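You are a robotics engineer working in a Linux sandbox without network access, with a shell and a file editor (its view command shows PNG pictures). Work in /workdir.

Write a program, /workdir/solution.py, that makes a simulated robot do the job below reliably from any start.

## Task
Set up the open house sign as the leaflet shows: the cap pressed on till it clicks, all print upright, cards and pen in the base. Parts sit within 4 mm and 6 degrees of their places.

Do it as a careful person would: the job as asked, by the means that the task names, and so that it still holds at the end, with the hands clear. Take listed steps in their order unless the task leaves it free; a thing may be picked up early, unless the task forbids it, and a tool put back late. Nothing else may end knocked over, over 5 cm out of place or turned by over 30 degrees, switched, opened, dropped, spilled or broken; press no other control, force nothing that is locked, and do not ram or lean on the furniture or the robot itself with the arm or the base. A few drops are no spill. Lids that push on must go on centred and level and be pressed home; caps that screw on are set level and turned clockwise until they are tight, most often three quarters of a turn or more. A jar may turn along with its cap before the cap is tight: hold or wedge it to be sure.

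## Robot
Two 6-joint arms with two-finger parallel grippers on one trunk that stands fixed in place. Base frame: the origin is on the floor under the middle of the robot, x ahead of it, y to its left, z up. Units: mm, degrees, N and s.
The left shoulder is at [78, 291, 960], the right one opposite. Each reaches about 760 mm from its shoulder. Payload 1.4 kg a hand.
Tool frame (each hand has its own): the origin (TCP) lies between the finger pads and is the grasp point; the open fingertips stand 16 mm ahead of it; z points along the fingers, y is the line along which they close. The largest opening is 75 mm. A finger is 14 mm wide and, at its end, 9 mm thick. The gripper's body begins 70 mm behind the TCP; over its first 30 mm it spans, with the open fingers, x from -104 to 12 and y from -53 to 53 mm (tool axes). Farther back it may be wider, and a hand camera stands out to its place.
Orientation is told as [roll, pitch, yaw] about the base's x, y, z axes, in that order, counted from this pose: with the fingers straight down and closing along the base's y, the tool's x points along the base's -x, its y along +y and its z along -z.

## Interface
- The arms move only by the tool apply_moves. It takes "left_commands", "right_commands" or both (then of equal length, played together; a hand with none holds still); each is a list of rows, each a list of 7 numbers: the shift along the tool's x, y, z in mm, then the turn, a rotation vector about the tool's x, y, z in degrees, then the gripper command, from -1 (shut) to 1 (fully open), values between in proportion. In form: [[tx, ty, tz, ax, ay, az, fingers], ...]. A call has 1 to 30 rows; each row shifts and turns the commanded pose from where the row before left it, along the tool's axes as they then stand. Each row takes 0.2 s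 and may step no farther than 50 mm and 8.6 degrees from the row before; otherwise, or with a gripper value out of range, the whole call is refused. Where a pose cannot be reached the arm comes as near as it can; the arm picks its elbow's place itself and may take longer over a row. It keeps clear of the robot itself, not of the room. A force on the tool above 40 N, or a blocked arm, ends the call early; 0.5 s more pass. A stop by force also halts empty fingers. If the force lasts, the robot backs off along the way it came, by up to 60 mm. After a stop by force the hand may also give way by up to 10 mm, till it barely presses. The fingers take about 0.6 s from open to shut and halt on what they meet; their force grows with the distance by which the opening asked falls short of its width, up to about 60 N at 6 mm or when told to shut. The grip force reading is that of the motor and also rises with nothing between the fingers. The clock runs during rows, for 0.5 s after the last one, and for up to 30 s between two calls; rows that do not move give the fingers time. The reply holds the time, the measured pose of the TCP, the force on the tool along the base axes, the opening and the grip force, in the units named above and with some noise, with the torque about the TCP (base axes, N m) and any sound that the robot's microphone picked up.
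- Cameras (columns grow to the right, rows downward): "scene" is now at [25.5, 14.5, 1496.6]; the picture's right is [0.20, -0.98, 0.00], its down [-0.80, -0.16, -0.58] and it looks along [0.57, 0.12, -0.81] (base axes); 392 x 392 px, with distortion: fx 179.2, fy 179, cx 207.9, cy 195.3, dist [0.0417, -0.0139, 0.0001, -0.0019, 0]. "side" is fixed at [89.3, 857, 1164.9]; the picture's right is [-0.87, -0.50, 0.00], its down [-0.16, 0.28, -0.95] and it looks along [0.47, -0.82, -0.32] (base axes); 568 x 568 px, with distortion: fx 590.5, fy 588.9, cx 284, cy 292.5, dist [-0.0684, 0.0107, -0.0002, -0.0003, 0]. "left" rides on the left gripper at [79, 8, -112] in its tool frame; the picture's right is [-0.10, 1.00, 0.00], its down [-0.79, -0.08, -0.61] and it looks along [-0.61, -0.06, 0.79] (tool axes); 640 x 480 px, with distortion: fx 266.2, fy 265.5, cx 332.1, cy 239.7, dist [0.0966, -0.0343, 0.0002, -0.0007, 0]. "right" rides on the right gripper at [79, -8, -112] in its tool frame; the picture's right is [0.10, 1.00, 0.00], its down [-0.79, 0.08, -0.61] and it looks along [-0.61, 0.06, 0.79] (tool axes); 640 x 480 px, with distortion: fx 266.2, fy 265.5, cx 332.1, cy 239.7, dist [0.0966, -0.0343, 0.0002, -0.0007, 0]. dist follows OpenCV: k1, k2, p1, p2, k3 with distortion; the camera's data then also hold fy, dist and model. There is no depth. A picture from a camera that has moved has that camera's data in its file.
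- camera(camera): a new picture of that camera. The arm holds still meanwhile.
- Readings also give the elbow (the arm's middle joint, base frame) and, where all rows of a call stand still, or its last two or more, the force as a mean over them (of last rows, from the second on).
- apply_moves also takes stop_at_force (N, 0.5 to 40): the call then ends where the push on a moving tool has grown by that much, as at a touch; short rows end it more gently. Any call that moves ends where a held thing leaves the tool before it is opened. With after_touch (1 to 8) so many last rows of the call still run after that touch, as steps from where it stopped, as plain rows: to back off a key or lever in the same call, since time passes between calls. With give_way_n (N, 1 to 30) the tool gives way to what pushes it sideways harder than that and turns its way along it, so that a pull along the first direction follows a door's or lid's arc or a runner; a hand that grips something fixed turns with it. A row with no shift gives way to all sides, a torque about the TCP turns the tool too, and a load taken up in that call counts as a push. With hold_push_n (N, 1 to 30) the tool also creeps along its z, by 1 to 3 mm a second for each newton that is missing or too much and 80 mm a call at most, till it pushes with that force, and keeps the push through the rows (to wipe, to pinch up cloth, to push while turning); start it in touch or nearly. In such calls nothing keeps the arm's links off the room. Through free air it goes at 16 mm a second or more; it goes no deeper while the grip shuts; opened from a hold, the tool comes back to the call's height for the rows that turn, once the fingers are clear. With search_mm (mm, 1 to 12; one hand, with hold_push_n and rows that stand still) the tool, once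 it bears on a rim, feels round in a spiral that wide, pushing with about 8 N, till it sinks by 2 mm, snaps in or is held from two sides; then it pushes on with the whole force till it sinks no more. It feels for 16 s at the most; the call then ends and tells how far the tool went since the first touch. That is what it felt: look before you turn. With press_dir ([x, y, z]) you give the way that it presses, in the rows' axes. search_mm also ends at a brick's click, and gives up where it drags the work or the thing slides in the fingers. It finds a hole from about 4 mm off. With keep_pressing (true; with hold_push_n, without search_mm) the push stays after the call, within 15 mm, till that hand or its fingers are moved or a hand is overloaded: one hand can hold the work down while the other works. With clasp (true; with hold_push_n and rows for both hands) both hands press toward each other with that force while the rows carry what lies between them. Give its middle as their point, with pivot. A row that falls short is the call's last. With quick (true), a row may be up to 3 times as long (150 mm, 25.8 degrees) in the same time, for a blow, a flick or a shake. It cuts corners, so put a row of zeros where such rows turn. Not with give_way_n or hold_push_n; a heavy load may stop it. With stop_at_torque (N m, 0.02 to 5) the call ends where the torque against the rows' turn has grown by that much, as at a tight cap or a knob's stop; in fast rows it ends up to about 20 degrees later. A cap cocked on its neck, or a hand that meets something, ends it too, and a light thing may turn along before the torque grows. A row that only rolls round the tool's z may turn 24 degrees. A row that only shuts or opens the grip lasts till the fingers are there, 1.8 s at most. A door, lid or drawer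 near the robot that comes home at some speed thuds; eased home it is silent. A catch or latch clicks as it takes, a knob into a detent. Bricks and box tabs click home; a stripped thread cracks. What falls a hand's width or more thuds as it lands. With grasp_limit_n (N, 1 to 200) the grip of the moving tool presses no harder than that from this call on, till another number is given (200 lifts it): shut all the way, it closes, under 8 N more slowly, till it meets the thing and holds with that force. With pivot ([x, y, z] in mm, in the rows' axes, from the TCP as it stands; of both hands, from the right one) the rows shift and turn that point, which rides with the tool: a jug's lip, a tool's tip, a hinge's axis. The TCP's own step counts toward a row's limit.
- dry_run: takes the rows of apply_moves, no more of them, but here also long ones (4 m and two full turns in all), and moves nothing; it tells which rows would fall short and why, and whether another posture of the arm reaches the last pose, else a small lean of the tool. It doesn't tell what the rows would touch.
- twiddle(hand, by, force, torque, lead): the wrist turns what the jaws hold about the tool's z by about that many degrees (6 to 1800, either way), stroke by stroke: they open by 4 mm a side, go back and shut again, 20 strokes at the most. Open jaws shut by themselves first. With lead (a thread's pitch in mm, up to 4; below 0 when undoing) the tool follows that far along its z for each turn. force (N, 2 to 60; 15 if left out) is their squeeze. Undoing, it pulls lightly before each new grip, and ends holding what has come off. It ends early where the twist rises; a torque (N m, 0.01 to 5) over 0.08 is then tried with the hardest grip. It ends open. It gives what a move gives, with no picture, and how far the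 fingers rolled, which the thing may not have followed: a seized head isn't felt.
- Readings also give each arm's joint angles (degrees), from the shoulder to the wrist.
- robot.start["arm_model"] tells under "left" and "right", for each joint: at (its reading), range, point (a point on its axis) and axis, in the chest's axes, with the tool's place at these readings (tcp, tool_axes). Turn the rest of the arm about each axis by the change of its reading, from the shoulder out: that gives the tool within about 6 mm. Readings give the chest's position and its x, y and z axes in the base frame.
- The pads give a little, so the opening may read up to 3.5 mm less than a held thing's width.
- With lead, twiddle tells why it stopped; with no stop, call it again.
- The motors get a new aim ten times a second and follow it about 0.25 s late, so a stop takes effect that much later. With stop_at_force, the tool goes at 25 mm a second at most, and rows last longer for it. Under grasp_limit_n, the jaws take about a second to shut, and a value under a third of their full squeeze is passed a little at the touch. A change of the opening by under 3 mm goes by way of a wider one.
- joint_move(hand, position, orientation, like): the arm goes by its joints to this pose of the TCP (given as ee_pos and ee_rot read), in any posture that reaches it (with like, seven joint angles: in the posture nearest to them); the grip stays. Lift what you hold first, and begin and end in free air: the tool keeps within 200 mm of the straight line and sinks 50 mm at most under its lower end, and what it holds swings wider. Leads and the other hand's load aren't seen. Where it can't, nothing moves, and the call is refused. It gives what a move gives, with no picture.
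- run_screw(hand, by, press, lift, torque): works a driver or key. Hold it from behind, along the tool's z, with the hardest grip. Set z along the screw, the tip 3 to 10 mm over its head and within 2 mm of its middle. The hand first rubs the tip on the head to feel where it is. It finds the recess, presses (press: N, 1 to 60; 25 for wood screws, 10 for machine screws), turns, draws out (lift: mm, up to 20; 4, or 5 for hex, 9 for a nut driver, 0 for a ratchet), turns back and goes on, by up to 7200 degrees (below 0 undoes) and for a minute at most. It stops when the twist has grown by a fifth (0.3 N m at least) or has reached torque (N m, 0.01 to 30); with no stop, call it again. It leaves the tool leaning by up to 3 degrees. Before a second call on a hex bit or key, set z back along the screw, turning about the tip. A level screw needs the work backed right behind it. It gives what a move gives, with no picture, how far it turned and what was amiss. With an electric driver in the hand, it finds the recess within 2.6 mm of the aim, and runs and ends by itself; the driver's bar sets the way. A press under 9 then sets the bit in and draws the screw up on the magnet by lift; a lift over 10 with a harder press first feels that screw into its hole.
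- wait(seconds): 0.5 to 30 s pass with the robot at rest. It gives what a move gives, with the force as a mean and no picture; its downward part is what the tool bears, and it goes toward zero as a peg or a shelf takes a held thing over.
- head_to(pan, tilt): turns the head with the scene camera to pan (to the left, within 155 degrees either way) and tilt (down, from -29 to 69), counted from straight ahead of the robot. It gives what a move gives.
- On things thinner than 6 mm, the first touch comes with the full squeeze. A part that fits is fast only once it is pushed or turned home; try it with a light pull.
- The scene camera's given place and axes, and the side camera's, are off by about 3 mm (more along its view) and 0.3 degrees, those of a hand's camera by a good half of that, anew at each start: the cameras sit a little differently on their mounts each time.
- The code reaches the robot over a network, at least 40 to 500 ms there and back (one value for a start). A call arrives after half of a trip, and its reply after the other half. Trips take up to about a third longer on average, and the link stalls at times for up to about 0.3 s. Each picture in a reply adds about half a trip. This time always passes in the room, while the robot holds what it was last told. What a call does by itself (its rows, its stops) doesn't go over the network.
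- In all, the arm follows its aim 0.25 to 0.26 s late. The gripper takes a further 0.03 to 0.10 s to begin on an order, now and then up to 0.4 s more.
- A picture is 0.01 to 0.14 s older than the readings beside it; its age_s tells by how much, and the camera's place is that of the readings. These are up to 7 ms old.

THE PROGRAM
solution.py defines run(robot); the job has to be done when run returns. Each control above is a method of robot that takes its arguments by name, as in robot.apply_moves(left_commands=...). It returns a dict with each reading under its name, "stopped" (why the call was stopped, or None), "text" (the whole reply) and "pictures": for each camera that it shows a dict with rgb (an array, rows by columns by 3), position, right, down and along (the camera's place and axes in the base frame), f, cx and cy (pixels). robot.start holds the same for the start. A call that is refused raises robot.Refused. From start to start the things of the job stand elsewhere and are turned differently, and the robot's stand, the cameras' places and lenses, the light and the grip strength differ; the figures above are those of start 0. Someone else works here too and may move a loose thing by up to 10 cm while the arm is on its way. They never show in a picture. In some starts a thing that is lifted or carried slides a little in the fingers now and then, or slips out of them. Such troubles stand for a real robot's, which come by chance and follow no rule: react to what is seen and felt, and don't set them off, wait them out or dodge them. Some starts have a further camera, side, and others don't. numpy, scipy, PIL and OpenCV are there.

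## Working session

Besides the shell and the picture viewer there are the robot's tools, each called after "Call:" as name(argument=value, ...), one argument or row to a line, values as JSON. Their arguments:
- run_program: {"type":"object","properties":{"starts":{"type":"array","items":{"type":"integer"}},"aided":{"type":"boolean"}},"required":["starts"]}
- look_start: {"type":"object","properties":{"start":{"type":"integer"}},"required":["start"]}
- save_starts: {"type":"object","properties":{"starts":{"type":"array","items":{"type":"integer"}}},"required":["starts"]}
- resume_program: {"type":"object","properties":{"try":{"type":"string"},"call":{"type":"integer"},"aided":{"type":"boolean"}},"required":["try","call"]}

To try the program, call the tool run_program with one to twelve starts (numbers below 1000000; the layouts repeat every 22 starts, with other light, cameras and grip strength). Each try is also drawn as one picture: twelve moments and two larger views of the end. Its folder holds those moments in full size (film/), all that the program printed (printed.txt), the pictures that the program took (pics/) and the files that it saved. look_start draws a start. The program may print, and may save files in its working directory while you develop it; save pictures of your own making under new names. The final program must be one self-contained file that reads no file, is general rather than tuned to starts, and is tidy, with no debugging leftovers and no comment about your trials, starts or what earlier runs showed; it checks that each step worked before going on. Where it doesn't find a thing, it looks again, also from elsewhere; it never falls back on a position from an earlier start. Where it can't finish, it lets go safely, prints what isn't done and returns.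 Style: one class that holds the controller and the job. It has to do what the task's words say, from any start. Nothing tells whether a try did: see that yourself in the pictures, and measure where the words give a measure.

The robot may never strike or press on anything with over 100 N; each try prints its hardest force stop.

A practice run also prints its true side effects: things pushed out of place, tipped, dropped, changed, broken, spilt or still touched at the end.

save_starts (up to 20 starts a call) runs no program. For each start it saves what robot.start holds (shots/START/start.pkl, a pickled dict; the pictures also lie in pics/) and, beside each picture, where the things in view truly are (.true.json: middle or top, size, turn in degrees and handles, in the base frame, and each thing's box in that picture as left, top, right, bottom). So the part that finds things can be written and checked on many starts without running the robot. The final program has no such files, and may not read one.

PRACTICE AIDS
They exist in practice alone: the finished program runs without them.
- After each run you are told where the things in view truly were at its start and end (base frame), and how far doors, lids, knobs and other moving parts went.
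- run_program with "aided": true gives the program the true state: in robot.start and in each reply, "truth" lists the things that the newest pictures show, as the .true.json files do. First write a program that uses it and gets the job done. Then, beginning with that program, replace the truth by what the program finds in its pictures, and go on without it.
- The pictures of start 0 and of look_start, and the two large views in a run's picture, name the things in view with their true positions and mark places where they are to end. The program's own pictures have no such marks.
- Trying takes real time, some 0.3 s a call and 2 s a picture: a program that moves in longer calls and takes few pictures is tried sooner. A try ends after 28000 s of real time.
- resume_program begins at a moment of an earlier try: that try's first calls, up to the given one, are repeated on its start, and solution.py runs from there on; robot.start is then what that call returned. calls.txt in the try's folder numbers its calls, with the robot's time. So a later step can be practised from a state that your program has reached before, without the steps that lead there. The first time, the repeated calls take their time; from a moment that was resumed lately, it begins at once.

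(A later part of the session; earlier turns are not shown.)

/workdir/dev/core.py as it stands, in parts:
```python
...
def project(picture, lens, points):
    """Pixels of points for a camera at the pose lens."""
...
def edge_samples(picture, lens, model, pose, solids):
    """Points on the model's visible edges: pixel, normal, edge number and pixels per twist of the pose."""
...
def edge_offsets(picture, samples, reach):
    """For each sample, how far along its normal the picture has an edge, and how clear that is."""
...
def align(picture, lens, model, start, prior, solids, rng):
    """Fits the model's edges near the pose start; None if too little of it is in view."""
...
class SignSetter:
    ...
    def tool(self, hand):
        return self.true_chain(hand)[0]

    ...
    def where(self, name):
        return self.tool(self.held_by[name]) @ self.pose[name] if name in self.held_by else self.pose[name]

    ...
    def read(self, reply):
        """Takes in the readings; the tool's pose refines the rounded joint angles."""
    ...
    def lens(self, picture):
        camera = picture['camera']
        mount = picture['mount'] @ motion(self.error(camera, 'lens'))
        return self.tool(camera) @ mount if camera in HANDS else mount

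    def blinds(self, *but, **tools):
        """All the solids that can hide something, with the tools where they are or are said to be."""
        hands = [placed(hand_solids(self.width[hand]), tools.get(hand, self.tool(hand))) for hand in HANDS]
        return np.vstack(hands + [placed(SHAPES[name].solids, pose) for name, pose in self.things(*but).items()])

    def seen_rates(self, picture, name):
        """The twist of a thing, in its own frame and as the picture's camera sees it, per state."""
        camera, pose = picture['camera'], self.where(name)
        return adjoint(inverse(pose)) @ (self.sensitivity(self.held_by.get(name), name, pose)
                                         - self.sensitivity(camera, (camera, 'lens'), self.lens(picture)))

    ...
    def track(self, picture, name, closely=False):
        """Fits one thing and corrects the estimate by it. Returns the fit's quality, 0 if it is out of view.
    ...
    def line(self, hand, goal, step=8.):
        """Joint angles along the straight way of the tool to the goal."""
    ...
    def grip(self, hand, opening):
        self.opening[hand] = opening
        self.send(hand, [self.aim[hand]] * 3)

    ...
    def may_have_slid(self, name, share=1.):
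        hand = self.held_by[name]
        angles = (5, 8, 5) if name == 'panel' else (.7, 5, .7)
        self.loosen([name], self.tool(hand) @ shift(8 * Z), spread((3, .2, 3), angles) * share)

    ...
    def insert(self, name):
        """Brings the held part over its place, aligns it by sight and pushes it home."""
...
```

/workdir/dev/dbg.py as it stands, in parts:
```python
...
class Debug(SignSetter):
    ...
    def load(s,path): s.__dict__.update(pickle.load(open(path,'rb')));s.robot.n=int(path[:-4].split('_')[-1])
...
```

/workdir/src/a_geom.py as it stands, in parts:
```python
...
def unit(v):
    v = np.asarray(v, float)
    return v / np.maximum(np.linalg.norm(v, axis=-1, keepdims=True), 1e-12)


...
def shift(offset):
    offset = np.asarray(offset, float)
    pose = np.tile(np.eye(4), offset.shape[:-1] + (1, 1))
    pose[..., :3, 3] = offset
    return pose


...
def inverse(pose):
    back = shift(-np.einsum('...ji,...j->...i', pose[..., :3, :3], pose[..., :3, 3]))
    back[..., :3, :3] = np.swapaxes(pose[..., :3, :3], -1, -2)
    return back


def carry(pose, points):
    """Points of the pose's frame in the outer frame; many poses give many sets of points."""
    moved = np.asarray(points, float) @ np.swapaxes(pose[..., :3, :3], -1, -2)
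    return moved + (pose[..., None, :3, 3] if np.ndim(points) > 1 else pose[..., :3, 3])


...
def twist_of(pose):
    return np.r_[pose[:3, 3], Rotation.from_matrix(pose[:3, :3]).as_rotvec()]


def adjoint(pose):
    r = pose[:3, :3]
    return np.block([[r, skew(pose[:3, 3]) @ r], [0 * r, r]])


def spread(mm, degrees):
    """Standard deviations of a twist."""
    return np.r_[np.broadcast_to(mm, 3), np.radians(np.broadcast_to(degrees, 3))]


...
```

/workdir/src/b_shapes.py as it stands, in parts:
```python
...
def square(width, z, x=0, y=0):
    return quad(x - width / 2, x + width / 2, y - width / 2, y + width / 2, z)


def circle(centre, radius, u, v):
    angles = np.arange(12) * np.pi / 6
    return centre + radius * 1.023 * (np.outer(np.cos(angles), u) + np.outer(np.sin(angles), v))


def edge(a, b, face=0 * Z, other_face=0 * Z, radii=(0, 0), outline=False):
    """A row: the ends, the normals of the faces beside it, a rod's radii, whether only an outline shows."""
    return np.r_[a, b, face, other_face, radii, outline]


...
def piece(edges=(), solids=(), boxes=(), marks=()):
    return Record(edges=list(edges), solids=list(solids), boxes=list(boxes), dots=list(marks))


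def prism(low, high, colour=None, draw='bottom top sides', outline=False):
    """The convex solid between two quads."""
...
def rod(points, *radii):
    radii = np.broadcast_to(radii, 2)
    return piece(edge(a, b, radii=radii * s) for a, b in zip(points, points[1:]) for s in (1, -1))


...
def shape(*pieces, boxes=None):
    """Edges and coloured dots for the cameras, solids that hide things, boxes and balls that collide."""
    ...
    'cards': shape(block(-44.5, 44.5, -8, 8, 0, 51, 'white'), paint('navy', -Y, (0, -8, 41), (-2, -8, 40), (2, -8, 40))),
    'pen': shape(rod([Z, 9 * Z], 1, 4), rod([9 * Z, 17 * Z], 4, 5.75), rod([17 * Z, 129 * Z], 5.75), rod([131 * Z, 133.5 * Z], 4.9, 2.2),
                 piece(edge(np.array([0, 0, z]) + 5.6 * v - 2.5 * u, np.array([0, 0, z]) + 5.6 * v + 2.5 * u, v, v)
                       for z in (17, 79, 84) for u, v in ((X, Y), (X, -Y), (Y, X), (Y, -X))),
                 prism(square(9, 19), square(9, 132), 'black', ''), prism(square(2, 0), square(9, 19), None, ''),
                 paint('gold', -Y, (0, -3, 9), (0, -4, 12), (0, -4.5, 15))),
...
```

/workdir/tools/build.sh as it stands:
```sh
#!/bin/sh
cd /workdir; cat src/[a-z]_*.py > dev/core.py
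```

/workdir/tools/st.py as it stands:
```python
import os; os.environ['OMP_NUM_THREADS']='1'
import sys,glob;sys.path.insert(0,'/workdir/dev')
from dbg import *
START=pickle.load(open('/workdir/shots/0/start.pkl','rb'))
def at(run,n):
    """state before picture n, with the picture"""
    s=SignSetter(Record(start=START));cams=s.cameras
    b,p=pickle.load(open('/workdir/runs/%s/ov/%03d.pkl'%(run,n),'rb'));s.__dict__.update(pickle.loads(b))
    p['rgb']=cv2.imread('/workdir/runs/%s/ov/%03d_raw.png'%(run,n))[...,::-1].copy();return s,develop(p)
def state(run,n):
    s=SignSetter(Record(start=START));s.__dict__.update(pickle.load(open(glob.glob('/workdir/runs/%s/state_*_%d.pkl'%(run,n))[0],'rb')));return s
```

```bash
cd /workdir; f=$(ls -d runs/024*); echo $f; ls $f | head -40; grep -n "" $f/log.txt | sed -n '/TAKE pen/,$p' | cut -c1-190 | head -120
```

```text
runs/024_start8
calls.txt
film
film.png
log.txt
ov
pics
printed.txt
solution.py
state_done_arm_137.pkl
state_done_base_58.pkl
state_done_cap_179.pkl
state_done_cards_342.pkl
state_done_panel_255.pkl
state_done_pen_711.pkl
state_done_post_93.pkl
state_done_strip_290.pkl
state_found_23.pkl
state_setback_352.pkl
state_setback_439.pkl
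state_setback_464.pkl
state_setback_491.pkl
state_setback_621.pkl
state_setback_663.pkl
state_took_arm_105.pkl
state_took_base_33.pkl
state_took_base_50.pkl
state_took_cap_149.pkl
state_took_cards_303.pkl
state_took_cards_319.pkl
state_took_panel_188.pkl
state_took_pen_352.pkl
state_took_pen_543.pkl
state_took_post_68.pkl
state_took_strip_268.pkl
369:[342] TAKE pen right 5
370:[345] look right pen 0.65[-4.5  1.3 -0.2] ~ 
371:[347] look right pen 0.63[-4.3  1.5 -0.3] ~ 
372:[349] look right pen 0.72[-4.1  1.4 -0.4] ~ 
373:[350] grip right 0 -> 10.4 49.5
374:[352] look right pen 0.72[-4.7  1.6 -1.7] ~ 
375:[352] in hand [ 1.4 -0.  -2.4  0.3 -4.6 -0.8] width 10.4 lag [ 0.1 -1.9 -1.3  1.3 -0.7  0.6]
376:[352] SAVED took_pen
377:[352] INSERT pen
378:[352] SETBACK pen no free way ['work', 'bring', 'bring', 'insert', 'insert', 'carry_to', 'travel']
379:[352] SAVED setback
380:[353] grip left 44.1 -> 44.1 0.1
381:[354] look right pen 0.62[-4.9  1.4 -2.1] ~ 
382:[358] look left  ~ bas 0.95 pos 1.00 arm 0.92
383:[361] look left  ~ bas 0.83 pos 0.94 arm 0.91 pan 0.87 str 0.83 car 0.88
384:[364] look left  ~ bas 0.97 pos 0.91 arm 0.79 pan 0.79
385:[366] look left  ~ bas 1.00 pos 0.98 arm 0.63 car 0.84
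386:[367] look right pen 0.43[-3.9  1.5  0.1] ~ 
387:[369] watch left from [-73.4 426.9  95. ] doubt 4.20
388:[370] look left pen 1.00[-6.3  4.7  1.3] ~ 
389:[370] INSERT pen
390:[375] look right pen 0.83[-2.4  0.1  0.1] ~ bas 0.78 pan 0.84 car 0.88
391:[376] watch left from [-326.2  245.   114.3] doubt 2.42
392:[377] look left base 0.90[-2.9  2.4  0.1] pen 0.55[-1.8  1.3 -0.2] ~ pos 0.89 arm 0.88 cap 0.76 pan 0.78 car 0.95
393:[377]    offset 52.0 [-7.8 -8.3  0. ] [-9.3  7.2 -0.2] doubt 1.93
394:[379] watch left from [-293.6  244.7  167.7] doubt 2.15
395:[380] look left base 0.98[-2.7  2.2  0.1] pen 0.48[-1.5  0.6 -0.1] ~ pos 0.88 car 0.97
396:[380]    offset 31.7 [ 2.2 -2.   0. ] [-0.  -0.  -0.5] doubt 2.07
397:[382] watch left from [-170.5  379.1  130.2] doubt 2.24
398:[383] look left base 0.98[-2.8  2.   0.1] pen 0.00[-1.3  1.4  1.2] ~ pos 0.94 arm 0.96 pan 1.00
399:[383]    offset 38.0 [0.5 4.1 0. ] [ 0.2 -0.3 -0.2] doubt 2.07
400:[385] look right base 0.77[-2.7  1.7  0.1] pen 0.82[-1.   0.7  0.4] ~ pan 0.76 car 0.91
401:[385]    offset 35.1 [-0.9  1.8  0. ] [-0.5 -0.3 -0.3] doubt 1.74
402:[386] look left base 0.98[-2.7  1.7  0.1] pen 0.00[-1.   0.7  0.4] ~ pos 0.95 arm 0.90 pan 0.96
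403:[386]    offset 35.1 [-0.9  1.8  0. ] [-0.5 -0.3 -0.3] doubt 1.74
404:[387] settle right 1 miss [ 0.4  0.6 -0.3  0.4 -0.4  0.1]
405:[388] look right base 0.83[-2.7  1.8  0.7] pen 0.97[-1.6  0.8  0.6] ~ pan 0.84 car 0.87
406:[388]    offset 31.1 [-1.1 -1.7  0. ] [-1.1  0.5 -1.4] doubt 3.15
407:[389] look left base 0.92[-3.2  2.   0.6] pen 0.00[-1.6  0.7  0.6] ~ pos 0.94 arm 0.86 pan 0.90
408:[389]    offset 31.1 [-0.4 -1.2  0. ] [-1.   0.6 -1.1] doubt 1.81
409:[390] push pen F -1 along 25.2 [-0.6 -0.4  0. ] [-0.1  0.4 -1.2] lag [-0.5  1.6  0.7 -1.5  0.6  0.5]
410:[391] push pen F -1 along 25.0 [0.8 2.1 0. ] [ 1.3  0.  -1.3] lag [-0.5  2.   0.7 -1.1  0.4 -1.1]
411:[392] push pen F 0 along 25.2 [1.3 2.3 0. ] [ 1.5 -0.1 -1.4] lag [-0.5  1.5  0.7  2.5 -1.1 -0.9]
412:[393] push pen F 2 along 25.3 [1.1 4.9 0. ] [ 1.1 -0.7  0. ] lag [-0.1 -1.3  2.1  1.9  0.3 -0.6]
413:[394] push pen F 4 along 25.2 [0.3 4.7 0. ] [ 1.4 -0.1 -0.2] lag [ 0.  -0.5  2.5  4.3  0.4  0.4]
414:[395] look right base 0.84[-4.4  3.5  0.6] pen 0.79[-3.4  2.3  0.6] ~ pan 0.84 car 0.87
415:[395]    offset 25.2 [1.4 2.7 0. ] [ 1.3  0.1 -0.8] doubt 1.96
416:[396] look left base 0.60[-3.4  3.2  0.6] pen 0.00[-2.7  1.7  0.5] ~ pos 0.64 arm 0.86 pan 0.92
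417:[396]    offset 25.1 [1.3 2.7 0. ] [ 1.1  0.1 -0.6] doubt 1.94
418:[398] look right base 0.90[-2.6  2.2  0.6] pen 0.65[-2.4  0.5  0.2] ~ pan 0.87 car 0.90
419:[398]    offset 26.8 [-1.3 -0.9  0. ] [-0.7  0.5 -0.2] doubt 1.70
420:[399] look left base 0.91[-3.   2.1  0.6] pen 0.00[-1.6  0.5  0.2] ~ pos 0.95 arm 0.91 pan 0.92
421:[399]    offset 26.8 [-1.  -0.7  0. ] [-0.7  0.6 -0.2] doubt 1.68
422:[401] settle right 2 miss [-0.1 -0.  -0.2  0.1  0.1  0. ]
423:[402] look right base 0.77[-3.   2.2  0.6] pen 0.87[-1.7  1.6 -0.1] ~ pan 0.80 car 0.90
424:[402]    offset 30.4 [0.5 0.1 0. ] [-0.4 -0.1 -0.4] doubt 1.47
425:[403] look left base 0.98[-3.1  2.1  0.6] pen 0.00[-1.7  1.5 -0.1] ~ pos 0.97 arm 0.94 pan 0.96
426:[403]    offset 30.4 [0.6 0.2 0. ] [-0.4 -0.1 -0.4] doubt 1.47
427:[404] push pen F -1 along 25.4 [-2.   0.7  0. ] [-0.2  0.4 -0.2] lag [-0.1  1.7  0.8 -1.9 -0.9  0.5]
428:[405] push pen F -1 along 24.6 [-0.1  2.7  0. ] [ 1.5  0.1 -0.8] lag [-0.1  1.9  0.7 -0.9  0.6  0.3]
429:[406] push pen F 0 along 24.8 [-0.3  2.9  0. ] [ 1.8  0.3 -1. ] lag [-0.1  1.6  0.7  2.3  0.5 -1.3]
430:[407] push pen F 2 along 24.8 [0.4 3.2 0. ] [ 1.5 -0.7 -0.2] lag [-0.   2.5  1.3  2.8  0.3 -0.6]
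431:[408] push pen F 4 along 24.7 [-0.8  4.5  0. ] [ 1.4  0.  -0.3] lag [-0.   3.5  2.4  4.3  0.2  0.2]
432:[409] look right base 0.95[-4.1  3.4  0.5] pen 0.84[-2.3  2.9  0.6] ~ pan 0.74 car 0.84
433:[409]    offset 25.2 [1.9 4.3 0. ] [ 2.1 -0.8 -0.6] doubt 1.91
434:[410] look left base 0.68[-3.3  2.9  0.5] pen 0.00[-2.   2.2  0.5] ~ pos 0.84 arm 0.92 pan 0.94
435:[410]    offset 25.2 [1.7 4.2 0. ] [ 2.  -0.8 -0.5] doubt 1.91
436:[412] look right base 0.71[-1.8  0.2  0.5] pen 0.84[-0.5 -0.2  0.5] ~ pan 0.80 car 0.90
437:[412]    offset 26.2 [-1.  -0.6  0. ] [-0.7  0.3 -0.6] doubt 1.63
438:[413] look left base 0.73[-2.6  0.7  0.5] pen 0.00[-1.1  0.4  0.5] ~ pos 0.89 arm 0.90 pan 0.89
439:[413]    offset 26.2 [-0.8 -0.5  0. ] [-0.6  0.3 -0.6] doubt 1.61
440:[415] settle right 2 miss [ 0.   0.2  0.7  0.1 -0.2  0. ]
441:[416] look right base 0.89[-2.5  0.8  0.5] pen 0.92[-1.6  0.6  0.3] ~ pan 0.91 car 0.90
442:[416]    offset 27.9 [-0.2 -0.5  0. ] [-0.4  0.4 -1. ] doubt 1.46
443:[417] look left base 0.79[-2.6  0.9  0.5] pen 0.00[-1.6  0.7  0.3] ~ pos 0.98 arm 0.90 pan 0.97
444:[417]    offset 27.9 [-0.1 -0.5  0. ] [-0.3  0.4 -0.9] doubt 1.45
445:[418] push pen F -1 along 25.5 [0.1 1.6 0. ] [ 0.7  0.1 -0.9] lag [-0.4  1.7  0.8 -1.2 -0.9  0.4]
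446:[419] push pen F 0 along 25.8 [0.6 2.8 0. ] [0.9 0.3 0.1] lag [-0.8  1.6  0.8  2.4 -1.6  0.3]
447:[420] push pen F 2 along 25.7 [1.5 5.  0. ] [ 1.7 -0.3  0.2] lag [ 0.1  2.4  1.7  2.5  0.7 -0.8]
448:[421] push pen F 4 along 25.3 [0.4 5.5 0. ] [ 1.2 -0.3  0.1] lag [ 0.1  3.3  2.8  4.3  0.6 -0.7]
449:[422] look right base 0.79[-4.   3.1  0.5] pen 0.89[-2.5  2.4  0.7] ~ pan 0.78 car 0.87
450:[422]    offset 25.3 [2.5 3.5 0. ] [ 0.7  0.1 -0.2] doubt 1.89
451:[423] look left base 0.93[-3.2  2.7  0.5] pen 0.00[-1.9  1.8  0.6] ~ pos 0.86 arm 0.93 pan 0.94
452:[423]    offset 25.3 [2.5 3.6 0. ] [ 0.7  0.1 -0. ] doubt 1.88
453:[425] look right base 0.79[-2.   1.   0.5] pen 0.79[-0.7 -0.1  0.3] ~ pan 0.84 car 0.90
454:[425]    offset 26.0 [ 0.6 -0.3  0. ] [-0.7  0.1 -0.5] doubt 1.61
455:[426] look left base 0.77[-2.6  1.2  0.5] pen 0.00[-1.   0.2  0.3] ~ pos 0.94 arm 0.90 pan 0.87
456:[426]    offset 26.0 [ 0.7 -0.3  0. ] [-0.7  0.  -0.6] doubt 1.60
457:[428] settle right 2 miss [-0.4  0.1  0.2  0.1  0.2  0.1]
458:[429] look right base 0.67[-2.6  1.1  0.5] pen 0.81[-0.7  0.2  0.8] ~ pan 0.96 car 0.90
459:[429]    offset 29.5 [0.7 0.1 0. ] [-0.1 -0.5 -1.7] doubt 1.47
460:[430] look left base 0.78[-2.6  1.2  0.5] pen 0.00[-0.8  0.2  0.8] ~ pos 0.92 arm 0.90 pan 0.96
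461:[430]    offset 29.5 [0.7 0.1 0. ] [-0.1 -0.5 -1.7] doubt 1.46
462:[431] push pen F -1 along 26.1 [-3.   1.3  0. ] [-0.2  0.6 -0.2] lag [-0.7 -2.2  0.7  1.5 -1.4  0.7]
463:[432] push pen F -1 along 25.3 [-1.2  2.8  0. ] [ 0.7 -0.1 -0.4] lag [-0.6  1.9  0.7 -1.4  0.9 -0.8]
464:[433] push pen F 0 along 25.3 [-0.5  3.8  0. ] [ 0.9 -0.   0.3] lag [-0.8  1.6  0.8  2.5 -1.1 -0.8]
465:[434] push pen F 2 along 25.3 [-1.6  6.6  0. ] [ 1.3 -0.4  0.5] lag [-0.2  2.4  2.1  1.9  0.7 -0.8]
466:[435] push pen F 4 along 25.3 [-0.6  6.   0. ] [1.6 0.  0. ] lag [-0.   3.3  2.7  4.4  0.6  0.2]
467:[436] look right base 0.84[-3.4  3.   0.5] pen 0.81[-1.2  2.9  0.5] ~ pan 0.69 car 0.87
468:[436]    offset 25.3 [1.3 4.7 0. ] [ 1.7 -0.1 -0.3] doubt 1.95
469:[437] look left base 0.92[-2.9  2.7  0.5] pen 0.00[-0.8  2.5  0.5] ~ pos 0.94 arm 0.92 pan 0.90
470:[437]    offset 25.2 [1.3 4.8 0. ] [ 1.7 -0.1 -0.2] doubt 1.94
471:[439] SETBACK pen it does not go in ['work', 'bring', 'bring', 'insert', 'insert']
472:[439] SAVED setback
473:[440] grip left 75.0 -> 75.1 0.0
474:[445] look left  ~ bas 0.95 pos 1.00 arm 0.79 cap 0.70 pan 0.83
475:[447] look left  ~ bas 0.92 pos 1.00 arm 0.86 cap 0.75 pan 0.87 car 0.96
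476:[450] look left  ~ bas 0.72 pos 1.00 pan 0.66
477:[452] look left  ~ bas 0.97 pos 0.89
478:[453] look right pen 0.45[-3.2  2.7  5.2] ~ 
479:[455] watch left from [ 56.8 422.1   9.8] doubt 4.33
480:[456] look left pen 0.89[-4.5  4.9  1.6] ~ 
481:[456] INSERT pen
482:[461] look right pen 0.82[-0.9 -0.4  0.4] ~ bas 0.75 pan 0.65 car 0.84
483:[463] REPLY apply_moves None ['left hand out of reach, approached as far as the arm can: row 4 (row 4: the arm would meet the other arm; short by 5.0 mm and 1.0 degrees)'] None
484:[464] SETBACK pen the arm fell short ['work', 'bring', 'bring', 'insert', 'insert', 'watch', 'watch', 'go_to_one', 'glide', 'drive', 'send']
485:[464] SAVED setback
486:[465] grip left 75.0 -> 75.1 0.0
487:[466] look right pen 0.82[-1.2  0.2  0.1] ~ bas 0.84 pan 0.69 car 0.84
488:[470] look left  ~ bas 0.92 pos 0.98 arm 0.93 cap 0.73 car 1.00
```

```bash
cd /workdir; sh tools/build.sh; python3 tools/crop.py 024_start8 pen 110 3 349 352 370 385 557 564
```

```text
(no output)
```

View /workdir/view/a.png

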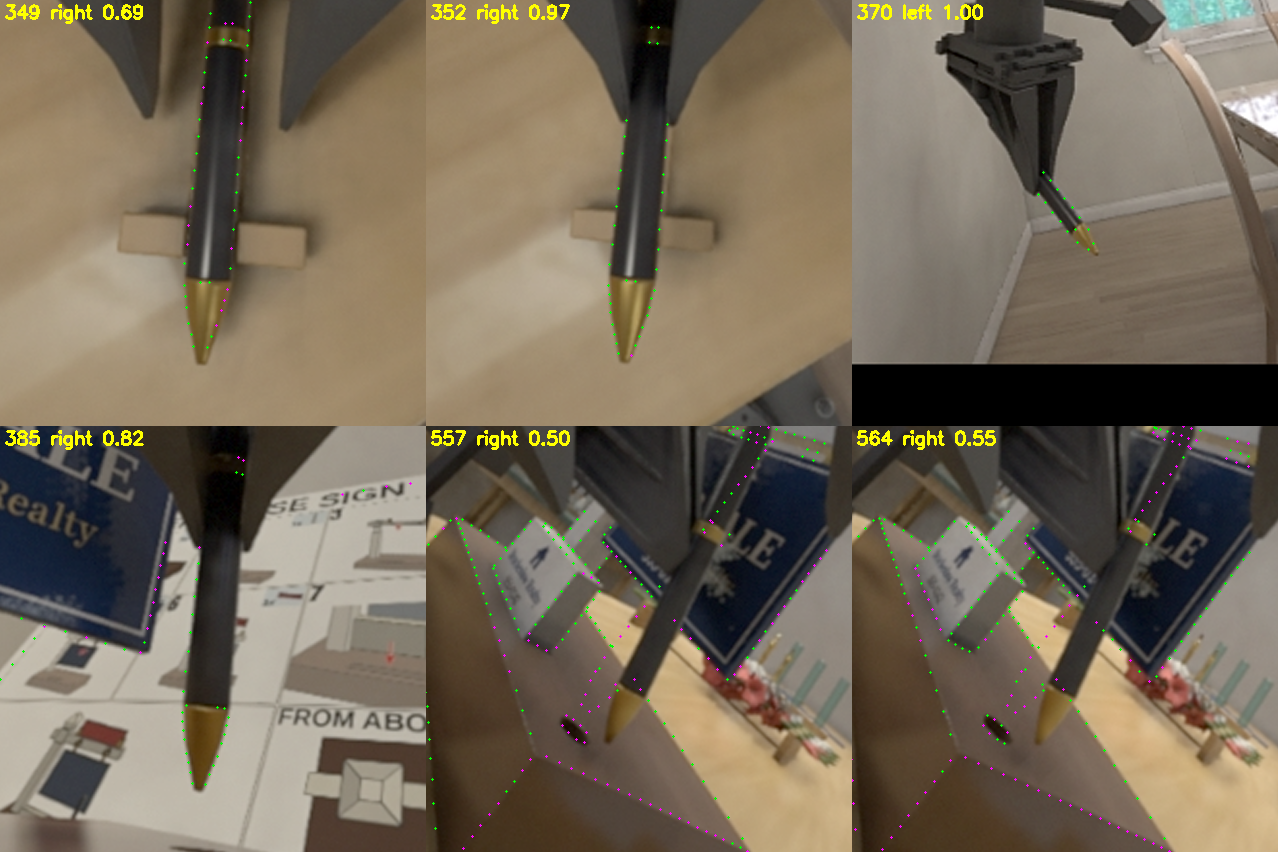

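```bash
cd /workdir; cat > tools/t1.py <<'E'
import sys;sys.path.insert(0,'/workdir/tools')
from st import *
run=sys.argv[1]
for name,n in [(a.split(':')[0],int(a.split(':')[1])) for a in sys.argv[2:]]:
    s,p=at(run,n);h=s.held_by[name]
    nominal=inverse(GRASPS[name].grip[s.grasp])
    s.may_have_slid(name,2)
    rates=s.seen_rates(p,name);pose=s.where(name)
    fit=align(p,s.lens(p),SHAPES[name],pose,rates@s.covariance@rates.T,s.blinds(name),s.rng)
    if fit is None: print(name,n,'none');continue
    size=np.linalg.norm(SHAPES[name].corners.std(0))
    A=adjoint(shift(SHAPES[name].centre))*np.r_[1,1,1,[1/size]*3]
    w,V=np.linalg.eigh(A.T@fit.information@A)
    print(name,n,p['camera'],'own' if p['camera']==h else 'helper','q %.2f'%fit.quality,'in hand',twist_of(nominal@inverse(inverse(s.tool(h))@fit.pose))/spread(1,1),'sig',np.array2string(w.clip(1e-6)**-.5,precision=2))
E
python3 tools/t1.py 024_start8 pen:352 pen:354 pen:367 pen:370 pen:375 pen:385 pen:388 pen:398 pen:453 pen:456 pen:543 pen:557 pen:564 pen:571; grep -a "look" runs/024_start8/log.txt | sed -n '1,400p' | grep -v "look [a-z]*  ~" | awk '{print $1,$3,$4,$5}' | cut -c1-30 | head -120 | tr '\n' ';'; python3 -c "
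import json;d=json.load(open('/workdir/shots/0/pics/000_scene.true.json'));print([t for t in (d if isinstance(d,list) else d.get('things',d)) if 'pen' in t['name']])"
```

```text
pen 352 right own q 0.97 in hand [ 1.5 -0.5 -1.9 -0.  -8.   0.3] sig [14.43  0.78  0.34  0.24  0.08  0.04]
pen 354 right own q 0.86 in hand [ 1.2  6.7  0.4 38.7 -9.8 10.8] sig [70.73  0.98  0.56  0.29  0.1   0.04]
pen 367 right own q 0.63 in hand [-0.   5.7  1.7 38.3 -7.3 11.5] sig [166.04  14.96   1.17   0.35   0.11   0.05]
pen 370 left helper q 1.00 in hand [-5.4  4.5  1.8 38.  -1.9 12.3] sig [74.71 27.69 11.92  0.75  0.36  0.16]
pen 375 right own q 0.92 in hand [ 0.8  5.5  1.1 38.6 -9.2 10.7] sig [22.45  0.87  0.54  0.33  0.09  0.04]
pen 385 right own q 0.87 in hand [ 0.1  5.5  1.  38.5 -9.6 10.8] sig [53.38  1.06  0.71  0.34  0.09  0.04]
pen 388 right own q 0.96 in hand [ 0.8  5.4  1.3 38.2 -9.2 11. ] sig [18.03  0.89  0.51  0.29  0.09  0.04]
pen 398 right own q 0.87 in hand [-1.1  2.6  4.5 37.9 -6.3 11.5] sig [94.27  0.92  0.59  0.3   0.08  0.04]
pen 453 right own q 0.65 in hand [-1.6  7.7 -2.  37.5 -8.5 11. ] sig [102.24  15.     1.52   0.25   0.12   0.07]
pen 456 left helper q 0.78 in hand [-5.7  5.6 -1.1 36.6 -0.5 13.6] sig [83.57 26.88 11.32  0.39  0.36  0.18]
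pen 543 left own q 1.00 in hand [ 4.4  0.4 -8.8  0.3 -8.4 -1. ] sig [16.47  0.85  0.38  0.31  0.09  0.04]
pen 557 right helper q 0.82 in hand [-2.7 14.1 -0.4 56.7 -0.5 19.6] sig [95.11  7.2   0.87  0.23  0.16  0.08]
pen 564 right helper q 0.82 in hand [-2.  14.4 -0.2 56.8 -0.4 19.2] sig [112.76   7.48   0.9    0.23   0.16   0.08]
pen 571 right helper q 0.64 in hand [-0.9 14.   0.4 56.8  1.8 19.6] sig [175.74  10.43   1.34   0.25   0.16   0.12]
[25] left base 0.90[-1.8;[27] left base 0.83[-1.8;[29] left base 0.74[-1.6;[33] left base 0.89[-1.9;[35] left base 0.95[-0.6;[40] left base 0.98[-1.1;[43] left base 1.00[-1.7;[45] left base 1.00[-1.7;[47] left base 0.90[-1.8;[50] left base 0.95[-1.;[53] left base 0.83[-1.5;[58] left base 0.98[-1.9;[61] left post 0.82[-3.3;[63] left post 0.78[-3.4;[65] left post 0.76[-3.4;[68] left post 0.73[-1.5;[71] left post 0.87[-1.6;[74] right base 0.83[-2.5;[76] left base 0.93[-2.5;[77] right base 0.80[-2.5;[79] left base 0.91[-2.5;[80] right base 0.87[-2.5;[88] left base 0.89[-2.1;[89] right base 0.88[-2.3;[92] left post 0.85[-1.8;[93] right post 1.00[-1.6;[97] left arm 0.95[;[99] left arm 0.87[;[101] left arm 0.86[;[105] left arm 0.90[0.6;[110] left arm 0.92[-1.6;[113] right post 0.83[-0.9;[115] left post 0.79[-1.;[116] right post 0.98[-1.;[118] left post 0.85[-1.;[119] right post 0.98[-1.;[132] left post 0.94[-1.6;[133] right post 0.95[-1.3;[136] left arm 0.77[-1.5;[137] right arm 0.77[-1.5;[141] left cap 0.70[0.1;[143] left cap 0.70[0.2;[145] left cap 0.69[0.3;[149] left cap 0.75[0.6;[154] left cap 0.76[0.3;[157] right post 0.75[-0.8;[159] left post 0.81[-0.8;[160] right post 0.63[-0.7;[164] left post 0.91[-0.7;[165] right post 0.86[-0.7;[174] left post 1.00[;[175] right post 0.91[-0.;[178] left cap 0.88[-0.3;[179] right cap 0.58[-0.;[181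] right panel 0.92[-2.8;[183] right panel 0.88[-2.3;[185] right panel 0.87[-2.2;[188] right panel 0.87[-2.5;[191] right panel 0.89[-3.6;[193] left arm 0.80[-2.3;[195] right arm 0.79[-2.4;[196] left arm 0.76[-2.4;[200] right arm 0.84[-2.5;[201] left arm 0.80[-2.5;[208] right arm 0.66[-3.;[209] left arm 0.78[-2.8;[211] right arm 0.72[-2.8;[212] left arm 0.76[-3.;[217] right arm 0.80[-3.;[218] left arm 0.69[-3.;[223] right arm 0.69[-3.2;[224] left arm 0.78[-2.8;[226] right arm 0.67[-1.8;[227] left arm 0.85[-2.3;[229] right arm 0.74[-2.3;[230] left arm 0.81[-2.3;[236] right arm 0.72[-1.6;[237] left arm 0.72[-2.3;[239] right arm 0.69[-2.8;[240] left arm 0.85[-2.7;[244] right arm 0.74[-2.6;[245] left arm 0.84[-2.6;[250] right arm 0.73[-2.4;[251] left arm 0.83[-2.2;[254] right panel 0.83[-1.4;[255] left panel 0.73[-1.9;[260] left strip 0.88[-2.7;[262] left strip 0.96[-2.8;[264] left strip 0.93[-2.8;[268] left strip 1.00[-3.1;[271] left strip 0.91[-0.9;[274] right arm 0.84[-1.8;[276] left arm 0.59[-1.9;[277] right arm 0.84[-2.;[279] left arm 0.69[-2.;[280] right arm 0.76[-1.9;[285] left arm 1.00[-2.3;[286] right arm 0.78[-2.6;[289] left strip 0.95[-1.9;[290] right strip 0.84[-1.9;[295] right cards 0.84[-4.6;[297] right cards 0.86[-4.4;[299] right cards 0.79[-4.2;[303] right cards 0.98[-4.1;[305] right cards 0.91[-1.9;[308] left cards 0.94[-2.9;[309] right cards 0.67[-2.4;[311] left cards 0.98[-2.3;[312] right cards 0.63[-2.3;[314] left cards 0.96[-2.2;[319] left cards 0.98[-1.9;[323] left cards 0.92[-1.9;[325] right base 0.97[-2.2;[327] left base 0.72[-2.3;[328] right base 0.85[-2.3;[333] left base 0.98[-2.2;[334] right base 0.84[-2.2;[337] left base 0.93[-2.4;[338] right base 0.95[-2.5;[341] left cards 0.92[-1.9;[{'name': 'open house strip', 'centre': [531.0, -216.0, 767.0], 'size':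 [150.0, 4.0, 42.0], 'yaw': -70.0, 'tilt': 0, 'foot_top_z': [746.0, 788.0], 'box': [261, 204, 294, 212]}, {'name': 'pen', 'centre': [382.0, -146.0, 756.0], 'size': [12.0, 12.0, 134.0], 'yaw': -81.0, 'tilt': 90, 'foot_top_z': [748.0, 763.0], 'box': [257, 222, 264, 251]}, {'name': 'pen rest', 'centre': [382.0, -146.0, 747.0], 'size': [48.0, 90.0, 15.0], 'yaw': -81.0, 'tilt': 0, 'foot_top_z': [740.0, 755.0], 'box': [253, 226, 267, 247]}]
```

```bash
cd /workdir; cat > tools/t2.py <<'E'
import sys;sys.path.insert(0,'/workdir/tools')
from st import *
t=[]
for n in map(int,sys.argv[2:]):
    s,p=at(sys.argv[1],n)
    if 'pen' in s.held_by:
        # nominal direction, only roll kept
        h=s.held_by['pen'];G=GRASPS['pen'].grip[s.grasp];M=s.tool(h)@inverse(G)
        if p['camera']!=h: s.track(p,'pen',True);M=s.where('pen')
    else: s.track(p,'pen');M=s.where('pen')
    lens=s.lens(p);eye=carry(inverse(M),lens[:3,3]);side=unit(np.cross(Z,eye))
    zz,xx=np.meshgrid(np.arange(-6,140,.125),np.arange(-12,12,.125))
    P=carry(M,(zz[...,None]*Z+xx[...,None]*side).reshape(-1,3));u=project(p,lens,P).reshape(*zz.shape,2)
    im=cv2.remap(np.uint8(255*(p['rgb'][...,::-1]/255)**.7),np.float32(u),None,cv2.INTER_CUBIC)
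    for z in range(0,140,10): cv2.line(im,((z+6)*8,0),((z+6)*8,14),(0,255,255),1);cv2.putText(im,str(z),((z+6)*8+2,24),0,.4,(0,255,255),1)
    for r in (-5.75,5.75): im[int((r+12)*8),::6]=(0,255,0)
    cv2.putText(im,'%d d=%.0f'%(n,np.linalg.norm(eye-40*Z)),(4,185),0,.6,(0,255,255),2);t.append(im)
cv2.imwrite('/workdir/view/a.png',np.vstack(t))
E
python3 tools/t2.py 024_start8 345 349 352 543 564
```

```text
(no output)
```

View /workdir/view/a.png

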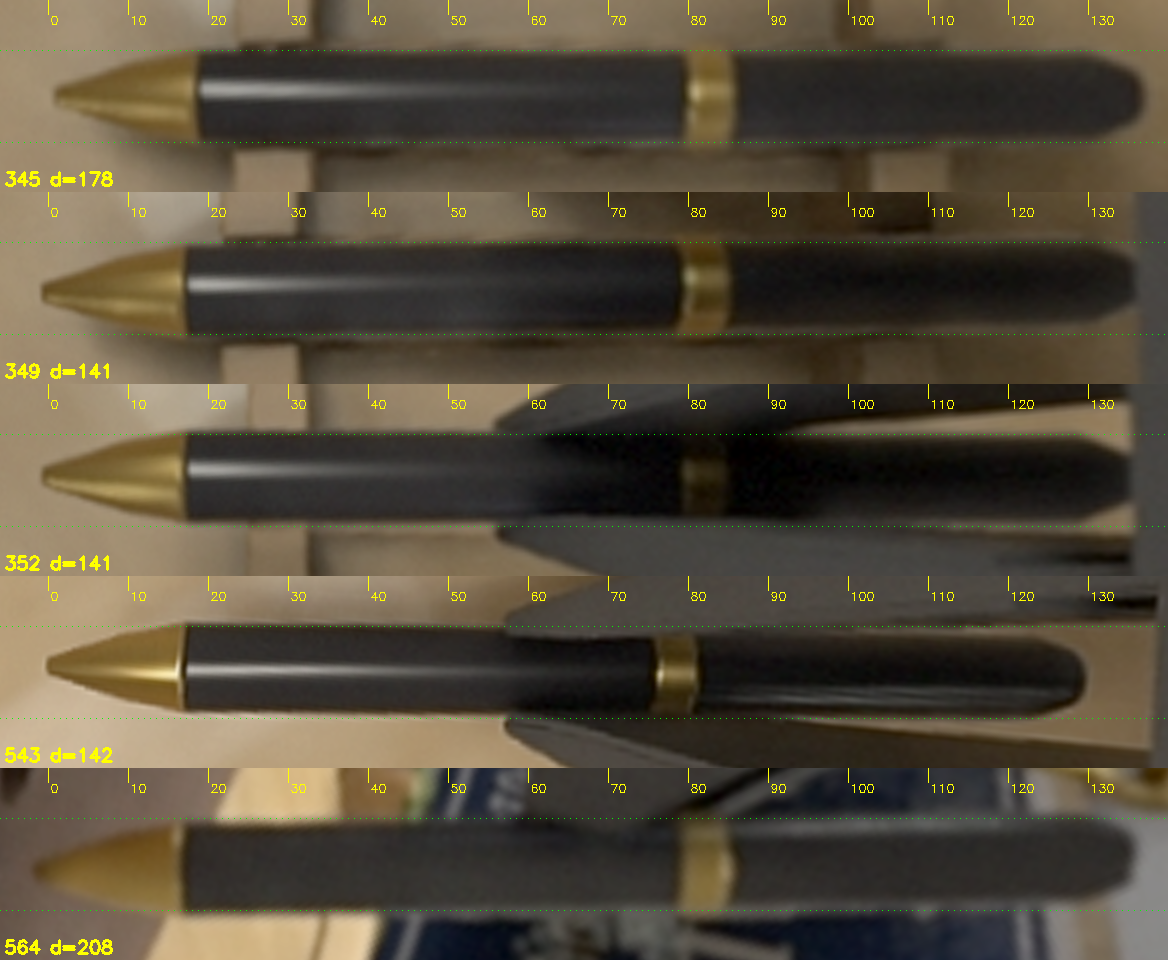

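```bash
cd /workdir; for r in 5.3 5.45; do python3 - <<E
import re
s=open('src/b_shapes.py').read()
i=s.index("    'pen': shape(");j=s.index("                 prism(square(9, 19)")
s=s[:i]+"""    'pen': shape(rod([Z, 9 * Z], 1, 4), rod([9 * Z, 17 * Z], 4, $r), rod([17 * Z, 127 * Z], $r), rod([128 * Z, 133 * Z], 5.2, 2.8),
                 piece(edge(np.array([0, 0, z]) + 5.3 * v - 2.5 * u, np.array([0, 0, z]) + 5.3 * v + 2.5 * u, v, v)
                       for z in (17, 78.5, 84) for u, v in ((X, Y), (X, -Y), (Y, X), (Y, -X))),
"""+s[j:]
open('src/b_shapes.py','w').write(s)
E
sh tools/build.sh; echo r=$r; python3 tools/t1.py 024_start8 pen:352 pen:354 pen:367 pen:370 pen:375 pen:385 pen:388 pen:398 pen:453 pen:456 pen:543 pen:557 pen:564 pen:571; done; python3 tools/t1.py 024_start8 post:68 post:71 post:76 post:77 arm:105 arm:115 arm:116 cap:149 cap:159 cap:160 panel:188 panel:195 panel:196 strip:268 strip:276 strip:277 cards:303 cards:323 cards:327 cards:328 base:33
```

```text
r=5.3
pen 352 right own q 0.77 in hand [  2.1   0.   -0.5  -0.1 -13.    0.1] sig [11.38  0.9   0.34  0.32  0.09  0.04]
pen 354 right own q 0.87 in hand [  0.4   4.8   2.2  38.8 -10.6  11. ] sig [54.69  0.97  0.54  0.34  0.11  0.04]
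pen 367 right own q 0.50 in hand [-1.3  3.5  3.6 37.8 -0.5 13.6] sig [133.67  19.36   1.43   0.34   0.12   0.06]
pen 370 left helper q 0.96 in hand [-4.9  4.2  2.3 37.8 -0.7 12.8] sig [90.4  40.8  13.15  0.73  0.36  0.16]
pen 375 right own q 0.73 in hand [  0.5   5.5   1.9  38.7 -10.4   9.8] sig [40.27  0.92  0.75  0.42  0.09  0.04]
pen 385 right own q 0.81 in hand [ -0.4   4.6   2.2  38.6 -10.1  10.6] sig [21.5   1.04  0.72  0.46  0.09  0.04]
pen 388 right own q 0.96 in hand [ 0.3  4.   2.4 38.4 -9.8 11.3] sig [19.54  0.92  0.55  0.28  0.1   0.04]
pen 398 right own q 0.81 in hand [-2.3 -0.5  7.7 37.7 -5.  12.3] sig [87.32  6.96  0.74  0.3   0.08  0.04]
pen 453 right own q 0.57 in hand [-2.8  5.4  0.3 37.3 -6.2 11.8] sig [182.4   20.77   1.46   0.3    0.14   0.06]
pen 456 left helper q 0.86 in hand [-5.4  5.7 -1.3 36.7 -0.7 13.5] sig [98.03 45.92 13.98  0.42  0.37  0.18]
pen 543 left own q 0.88 in hand [ 4.2 -0.3 -7.9  0.3 -9.2 -0.4] sig [13.33  0.89  0.34  0.17  0.08  0.04]
pen 557 none
pen 564 none
pen 571 right helper q 0.61 in hand [-2.2 13.3  0.1 57.   2.4 19.6] sig [180.97   6.51   0.91   0.26   0.16   0.1 ]
r=5.45
pen 352 right own q 0.83 in hand [ 1.1 -0.1 -0.8 -0.  -8.7  0. ] sig [14.04  0.83  0.34  0.3   0.08  0.04]
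pen 354 right own q 0.87 in hand [  0.8   5.6   1.2  38.8 -10.6  11. ] sig [49.38  0.97  0.53  0.29  0.1   0.04]
pen 367 right own q 0.65 in hand [-0.8  4.   3.4 38.4 -9.  11.3] sig [96.06 12.9   1.17  0.34  0.11  0.05]
pen 370 left helper q 0.90 in hand [-5.1  4.2  2.2 37.9 -1.  12.7] sig [91.14 37.6  12.96  0.7   0.35  0.15]
pen 375 right own q 0.79 in hand [  0.6   5.3   1.7  38.7 -10.2  10.2] sig [16.15  0.94  0.73  0.36  0.09  0.04]
pen 385 right own q 0.83 in hand [-0.9  3.4  3.3 38.4 -8.4 11.3] sig [73.12  1.03  0.68  0.36  0.09  0.04]
pen 388 right own q 0.91 in hand [ 0.3  4.3  2.4 38.3 -9.5 11.2] sig [20.53  0.9   0.56  0.28  0.09  0.04]
pen 398 right own q 0.81 in hand [-1.8  0.8  6.2 37.8 -5.8 11.9] sig [90.45  6.91  0.73  0.31  0.08  0.04]
pen 453 right own q 0.67 in hand [ -2.3   5.8   0.1  37.7 -10.9  10.7] sig [134.35  16.96   1.29   0.31   0.13   0.05]
pen 456 left helper q 0.86 in hand [-5.5  5.7 -1.2 36.6 -0.6 13.6] sig [86.27 37.67 12.47  0.42  0.36  0.17]
pen 543 left own q 0.87 in hand [ 4.3 -0.2 -8.1  0.2 -8.9 -0.4] sig [13.55  0.87  0.34  0.17  0.08  0.04]
pen 557 right helper q 0.70 in hand [-2.3 15.  -0.7 56.6 -1.3 19.8] sig [129.97   6.52   0.89   0.26   0.17   0.09]
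pen 564 right helper q 0.66 in hand [-0.9 14.8 -0.3 57.7 -1.3 17.6] sig [150.86   5.27   0.94   0.25   0.16   0.1 ]
pen 571 right helper q 0.61 in hand [-2.3 13.5  0.  56.9  2.3 19.9] sig [185.83   6.82   1.03   0.27   0.17   0.1 ]
post 68 left own q 0.73 in hand [ 2.1  0.3  0.8  0.2 -0.7  0.1] sig [4.55 3.34 0.56 0.44 0.06 0.05]
post 71 left own q 0.90 in hand [ 1.6  4.7  8.1 85.1 -0.7 30.3] sig [4.29 3.1  0.58 0.46 0.06 0.05]
post 76 left own q 0.80 in hand [ 1.5  4.3  8.2 85.  -0.3 30.6] sig [4.19 3.13 0.6  0.45 0.06 0.05]
post 77 right helper q 1.00 in hand [ 0.1  5.2  7.5 84.7 -0.5 30.4] sig [2.08 0.71 0.52 0.24 0.08 0.04]
arm 105 left own q 0.90 in hand [-0.5  0.1  0.2 -0.3 -0.2 -0.3] sig [0.6  0.57 0.42 0.3  0.03 0.03]
arm 115 left own q 0.94 in hand [-1.4  0.3  0.  -0.2 -4.8 -0.1] sig [0.59 0.55 0.44 0.31 0.03 0.03]
arm 116 right helper q 0.82 in hand [-1.2  0.4  0.   0.6 -4.7 -0.2] sig [1.28 0.47 0.24 0.12 0.09 0.06]
cap 149 left own q 0.79 in hand [-0.8 -0.1 -1.1 -1.6  2.3 -0.6] sig [0.38 0.33 0.19 0.14 0.06 0.06]
cap 159 left own q 0.85 in hand [ -4.9  -1.9  -4.  -54.8   4.2 -71.5] sig [0.41 0.35 0.19 0.13 0.05 0.05]
cap 160 right helper q 0.57 in hand [ -5.3  -0.8  -3.9 -56.    2.5 -70.1] sig [0.63 0.27 0.17 0.14 0.07 0.05]
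panel 188 right own q 0.87 in hand [-0.2 -2.  -0.7 -0.2 -0.1  0. ] sig [0.5  0.21 0.09 0.06 0.05 0.03]
panel 195 right own q 0.85 in hand [-0.4 -0.5 -1.3 -0.5  0.1 -0.2] sig [0.45 0.22 0.08 0.06 0.05 0.03]
panel 196 left helper q 0.65 in hand [-1.6 -0.3 -1.9 -0.4 -0.4 -1. ] sig [5.16 1.86 1.02 0.27 0.11 0.1 ]
strip 268 left own q 0.92 in hand [0.1 0.4 1.  0.1 3.2 0.4] sig [255.21   8.35   0.62   0.31   0.19   0.06]
strip 276 left own q 0.91 in hand [ 3.6  0.5  4.4  0.3 -3.6 -0.4] sig [107.16  14.91   0.8    0.36   0.09   0.07]
strip 277 right helper q 1.00 in hand [-0.7  0.5 -0.9  1.  -0.3  0.4] sig [3.66 2.33 0.46 0.2  0.14 0.1 ]
cards 303 right own q 0.98 in hand [-1.5  0.7  1.2  0.6  2.3  0.8] sig [0.73 0.33 0.15 0.14 0.06 0.05]
cards 323 left own q 0.89 in hand [-0.5  0.5  0.3  0.5  0.3 -0.7] sig [0.31 0.24 0.11 0.08 0.04 0.03]
cards 327 left own q 0.89 in hand [-1.1  0.3  0.6  0.2 -0.2 -0.7] sig [0.27 0.22 0.12 0.11 0.04 0.03]
cards 328 right helper q 0.96 in hand [-0.9  0.   0.3  1.5  0.1 -1.1] sig [0.83 0.45 0.26 0.16 0.09 0.06]
base 33 left own q 0.98 in hand [-0.5  0.1  1.5  2.3 -0.1 -0. ] sig [1.27 0.58 0.2  0.15 0.09 0.05]
```

```bash
cd /workdir; cat > tools/t3.py <<'E'
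import sys;sys.path.insert(0,'/workdir/tools')
from st import *
t=[]
for n in map(int,sys.argv[2:]):
  for sg in (.05,):
    s,p=at(sys.argv[1],n);h=s.held_by['pen'];G=GRASPS['pen'].grip[s.grasp];M=s.tool(h)@inverse(G)
    root=adjoint(inverse(M)@s.tool(h)@shift(8*Z))*spread((4,1,4),(1,sg,1))
    fit=align(p,s.lens(p),SHAPES['pen'],M,root@root.T,s.blinds('pen'),s.rng)
    e=edge_samples(p,s.lens(p),SHAPES['pen'],fit.pose,s.blinds('pen'));o,c=edge_offsets(p,e,2.5)
    print(n,'q %.2f'%fit.quality,twist_of(inverse(G)@inverse(inverse(s.tool(h))@fit.pose))/spread(1,1))
    for w in np.unique(e.which): print('   ',w,SHAPES['pen'].edges[w][[2,5]],o[e.which==w].round(1))
    u=project(p,s.lens(p),carry(fit.pose,60*Z));S=640;sc=S/300;A=np.array([[sc,0,S/2-u[0]*sc],[0,sc,S/2-u[1]*sc]])
    im=cv2.warpAffine(np.uint8(255*(p['rgb'][...,::-1]/255)**.6),A,(S,S),flags=cv2.INTER_CUBIC)
    for v,g in zip(e.pixels@A[:,:2].T+A[:,2],(c>0)&(abs(o)<.7)): cv2.circle(im,tuple(np.rint(v).astype(int).tolist()),1,(0,255,0) if g else (255,0,255),-1)
    t.append(im)
cv2.imwrite('/workdir/view/a.png',np.hstack(t))
E
python3 tools/t3.py 024_start8 352 543
```

```text
352 q 0.64 [-2.2  0.   1.4  0.1  0.  -0.3]
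    0 [1. 9.] [-0.1  0.1  0.4  0.5]
    1 [1. 9.] [ 0.4  0.3 -0.2 -0.4]
    2 [ 9. 17.] [ 0.  -0.3 -0.3]
    3 [ 9. 17.] [-0.3  0.  -0.2]
    4 [ 17. 127.] [-1.2 -1.2 -1.1 -1.  -1.1 -1.1 -1.3 -1.3 -1.1 -1.2]
    5 [ 17. 127.] [ 0.9  0.6  0.7  0.3  0.4  0.2  0.3  0.2 -0. ]
    6 [128. 133.] [-2.4]
    9 [17. 17.] [      -1.5 -9551354.5]
    13 [78.5 78.5] [-0.  -0.1]
    17 [84. 84.] [1.4 1.2]
543 q 0.88 [-1.  -0.1  2.2  0.2  0.  -0.6]
    0 [1. 9.] [-0.3 -0.1  0.2]
    1 [1. 9.] [ 0.1 -0.  -0.2]
    2 [ 9. 17.] [ 0.1  0.2 -0.1]
    3 [ 9. 17.] [-0.1 -0.2  0.1]
    4 [ 17. 127.] [-0.4 -0.3 -0.1 -0.2 -0.5 -0.3 -0.4 -0.1 -0. ]
    5 [ 17. 127.] [0.2 0.1 0.1 0.3 0.4 0.4 0.3 0.2 0.1]
    9 [17. 17.] [ 0.1 -1.2]
    13 [78.5 78.5] [ 0.1 -0. ]
    17 [84. 84.] [     -2.7 -237785.5]
```

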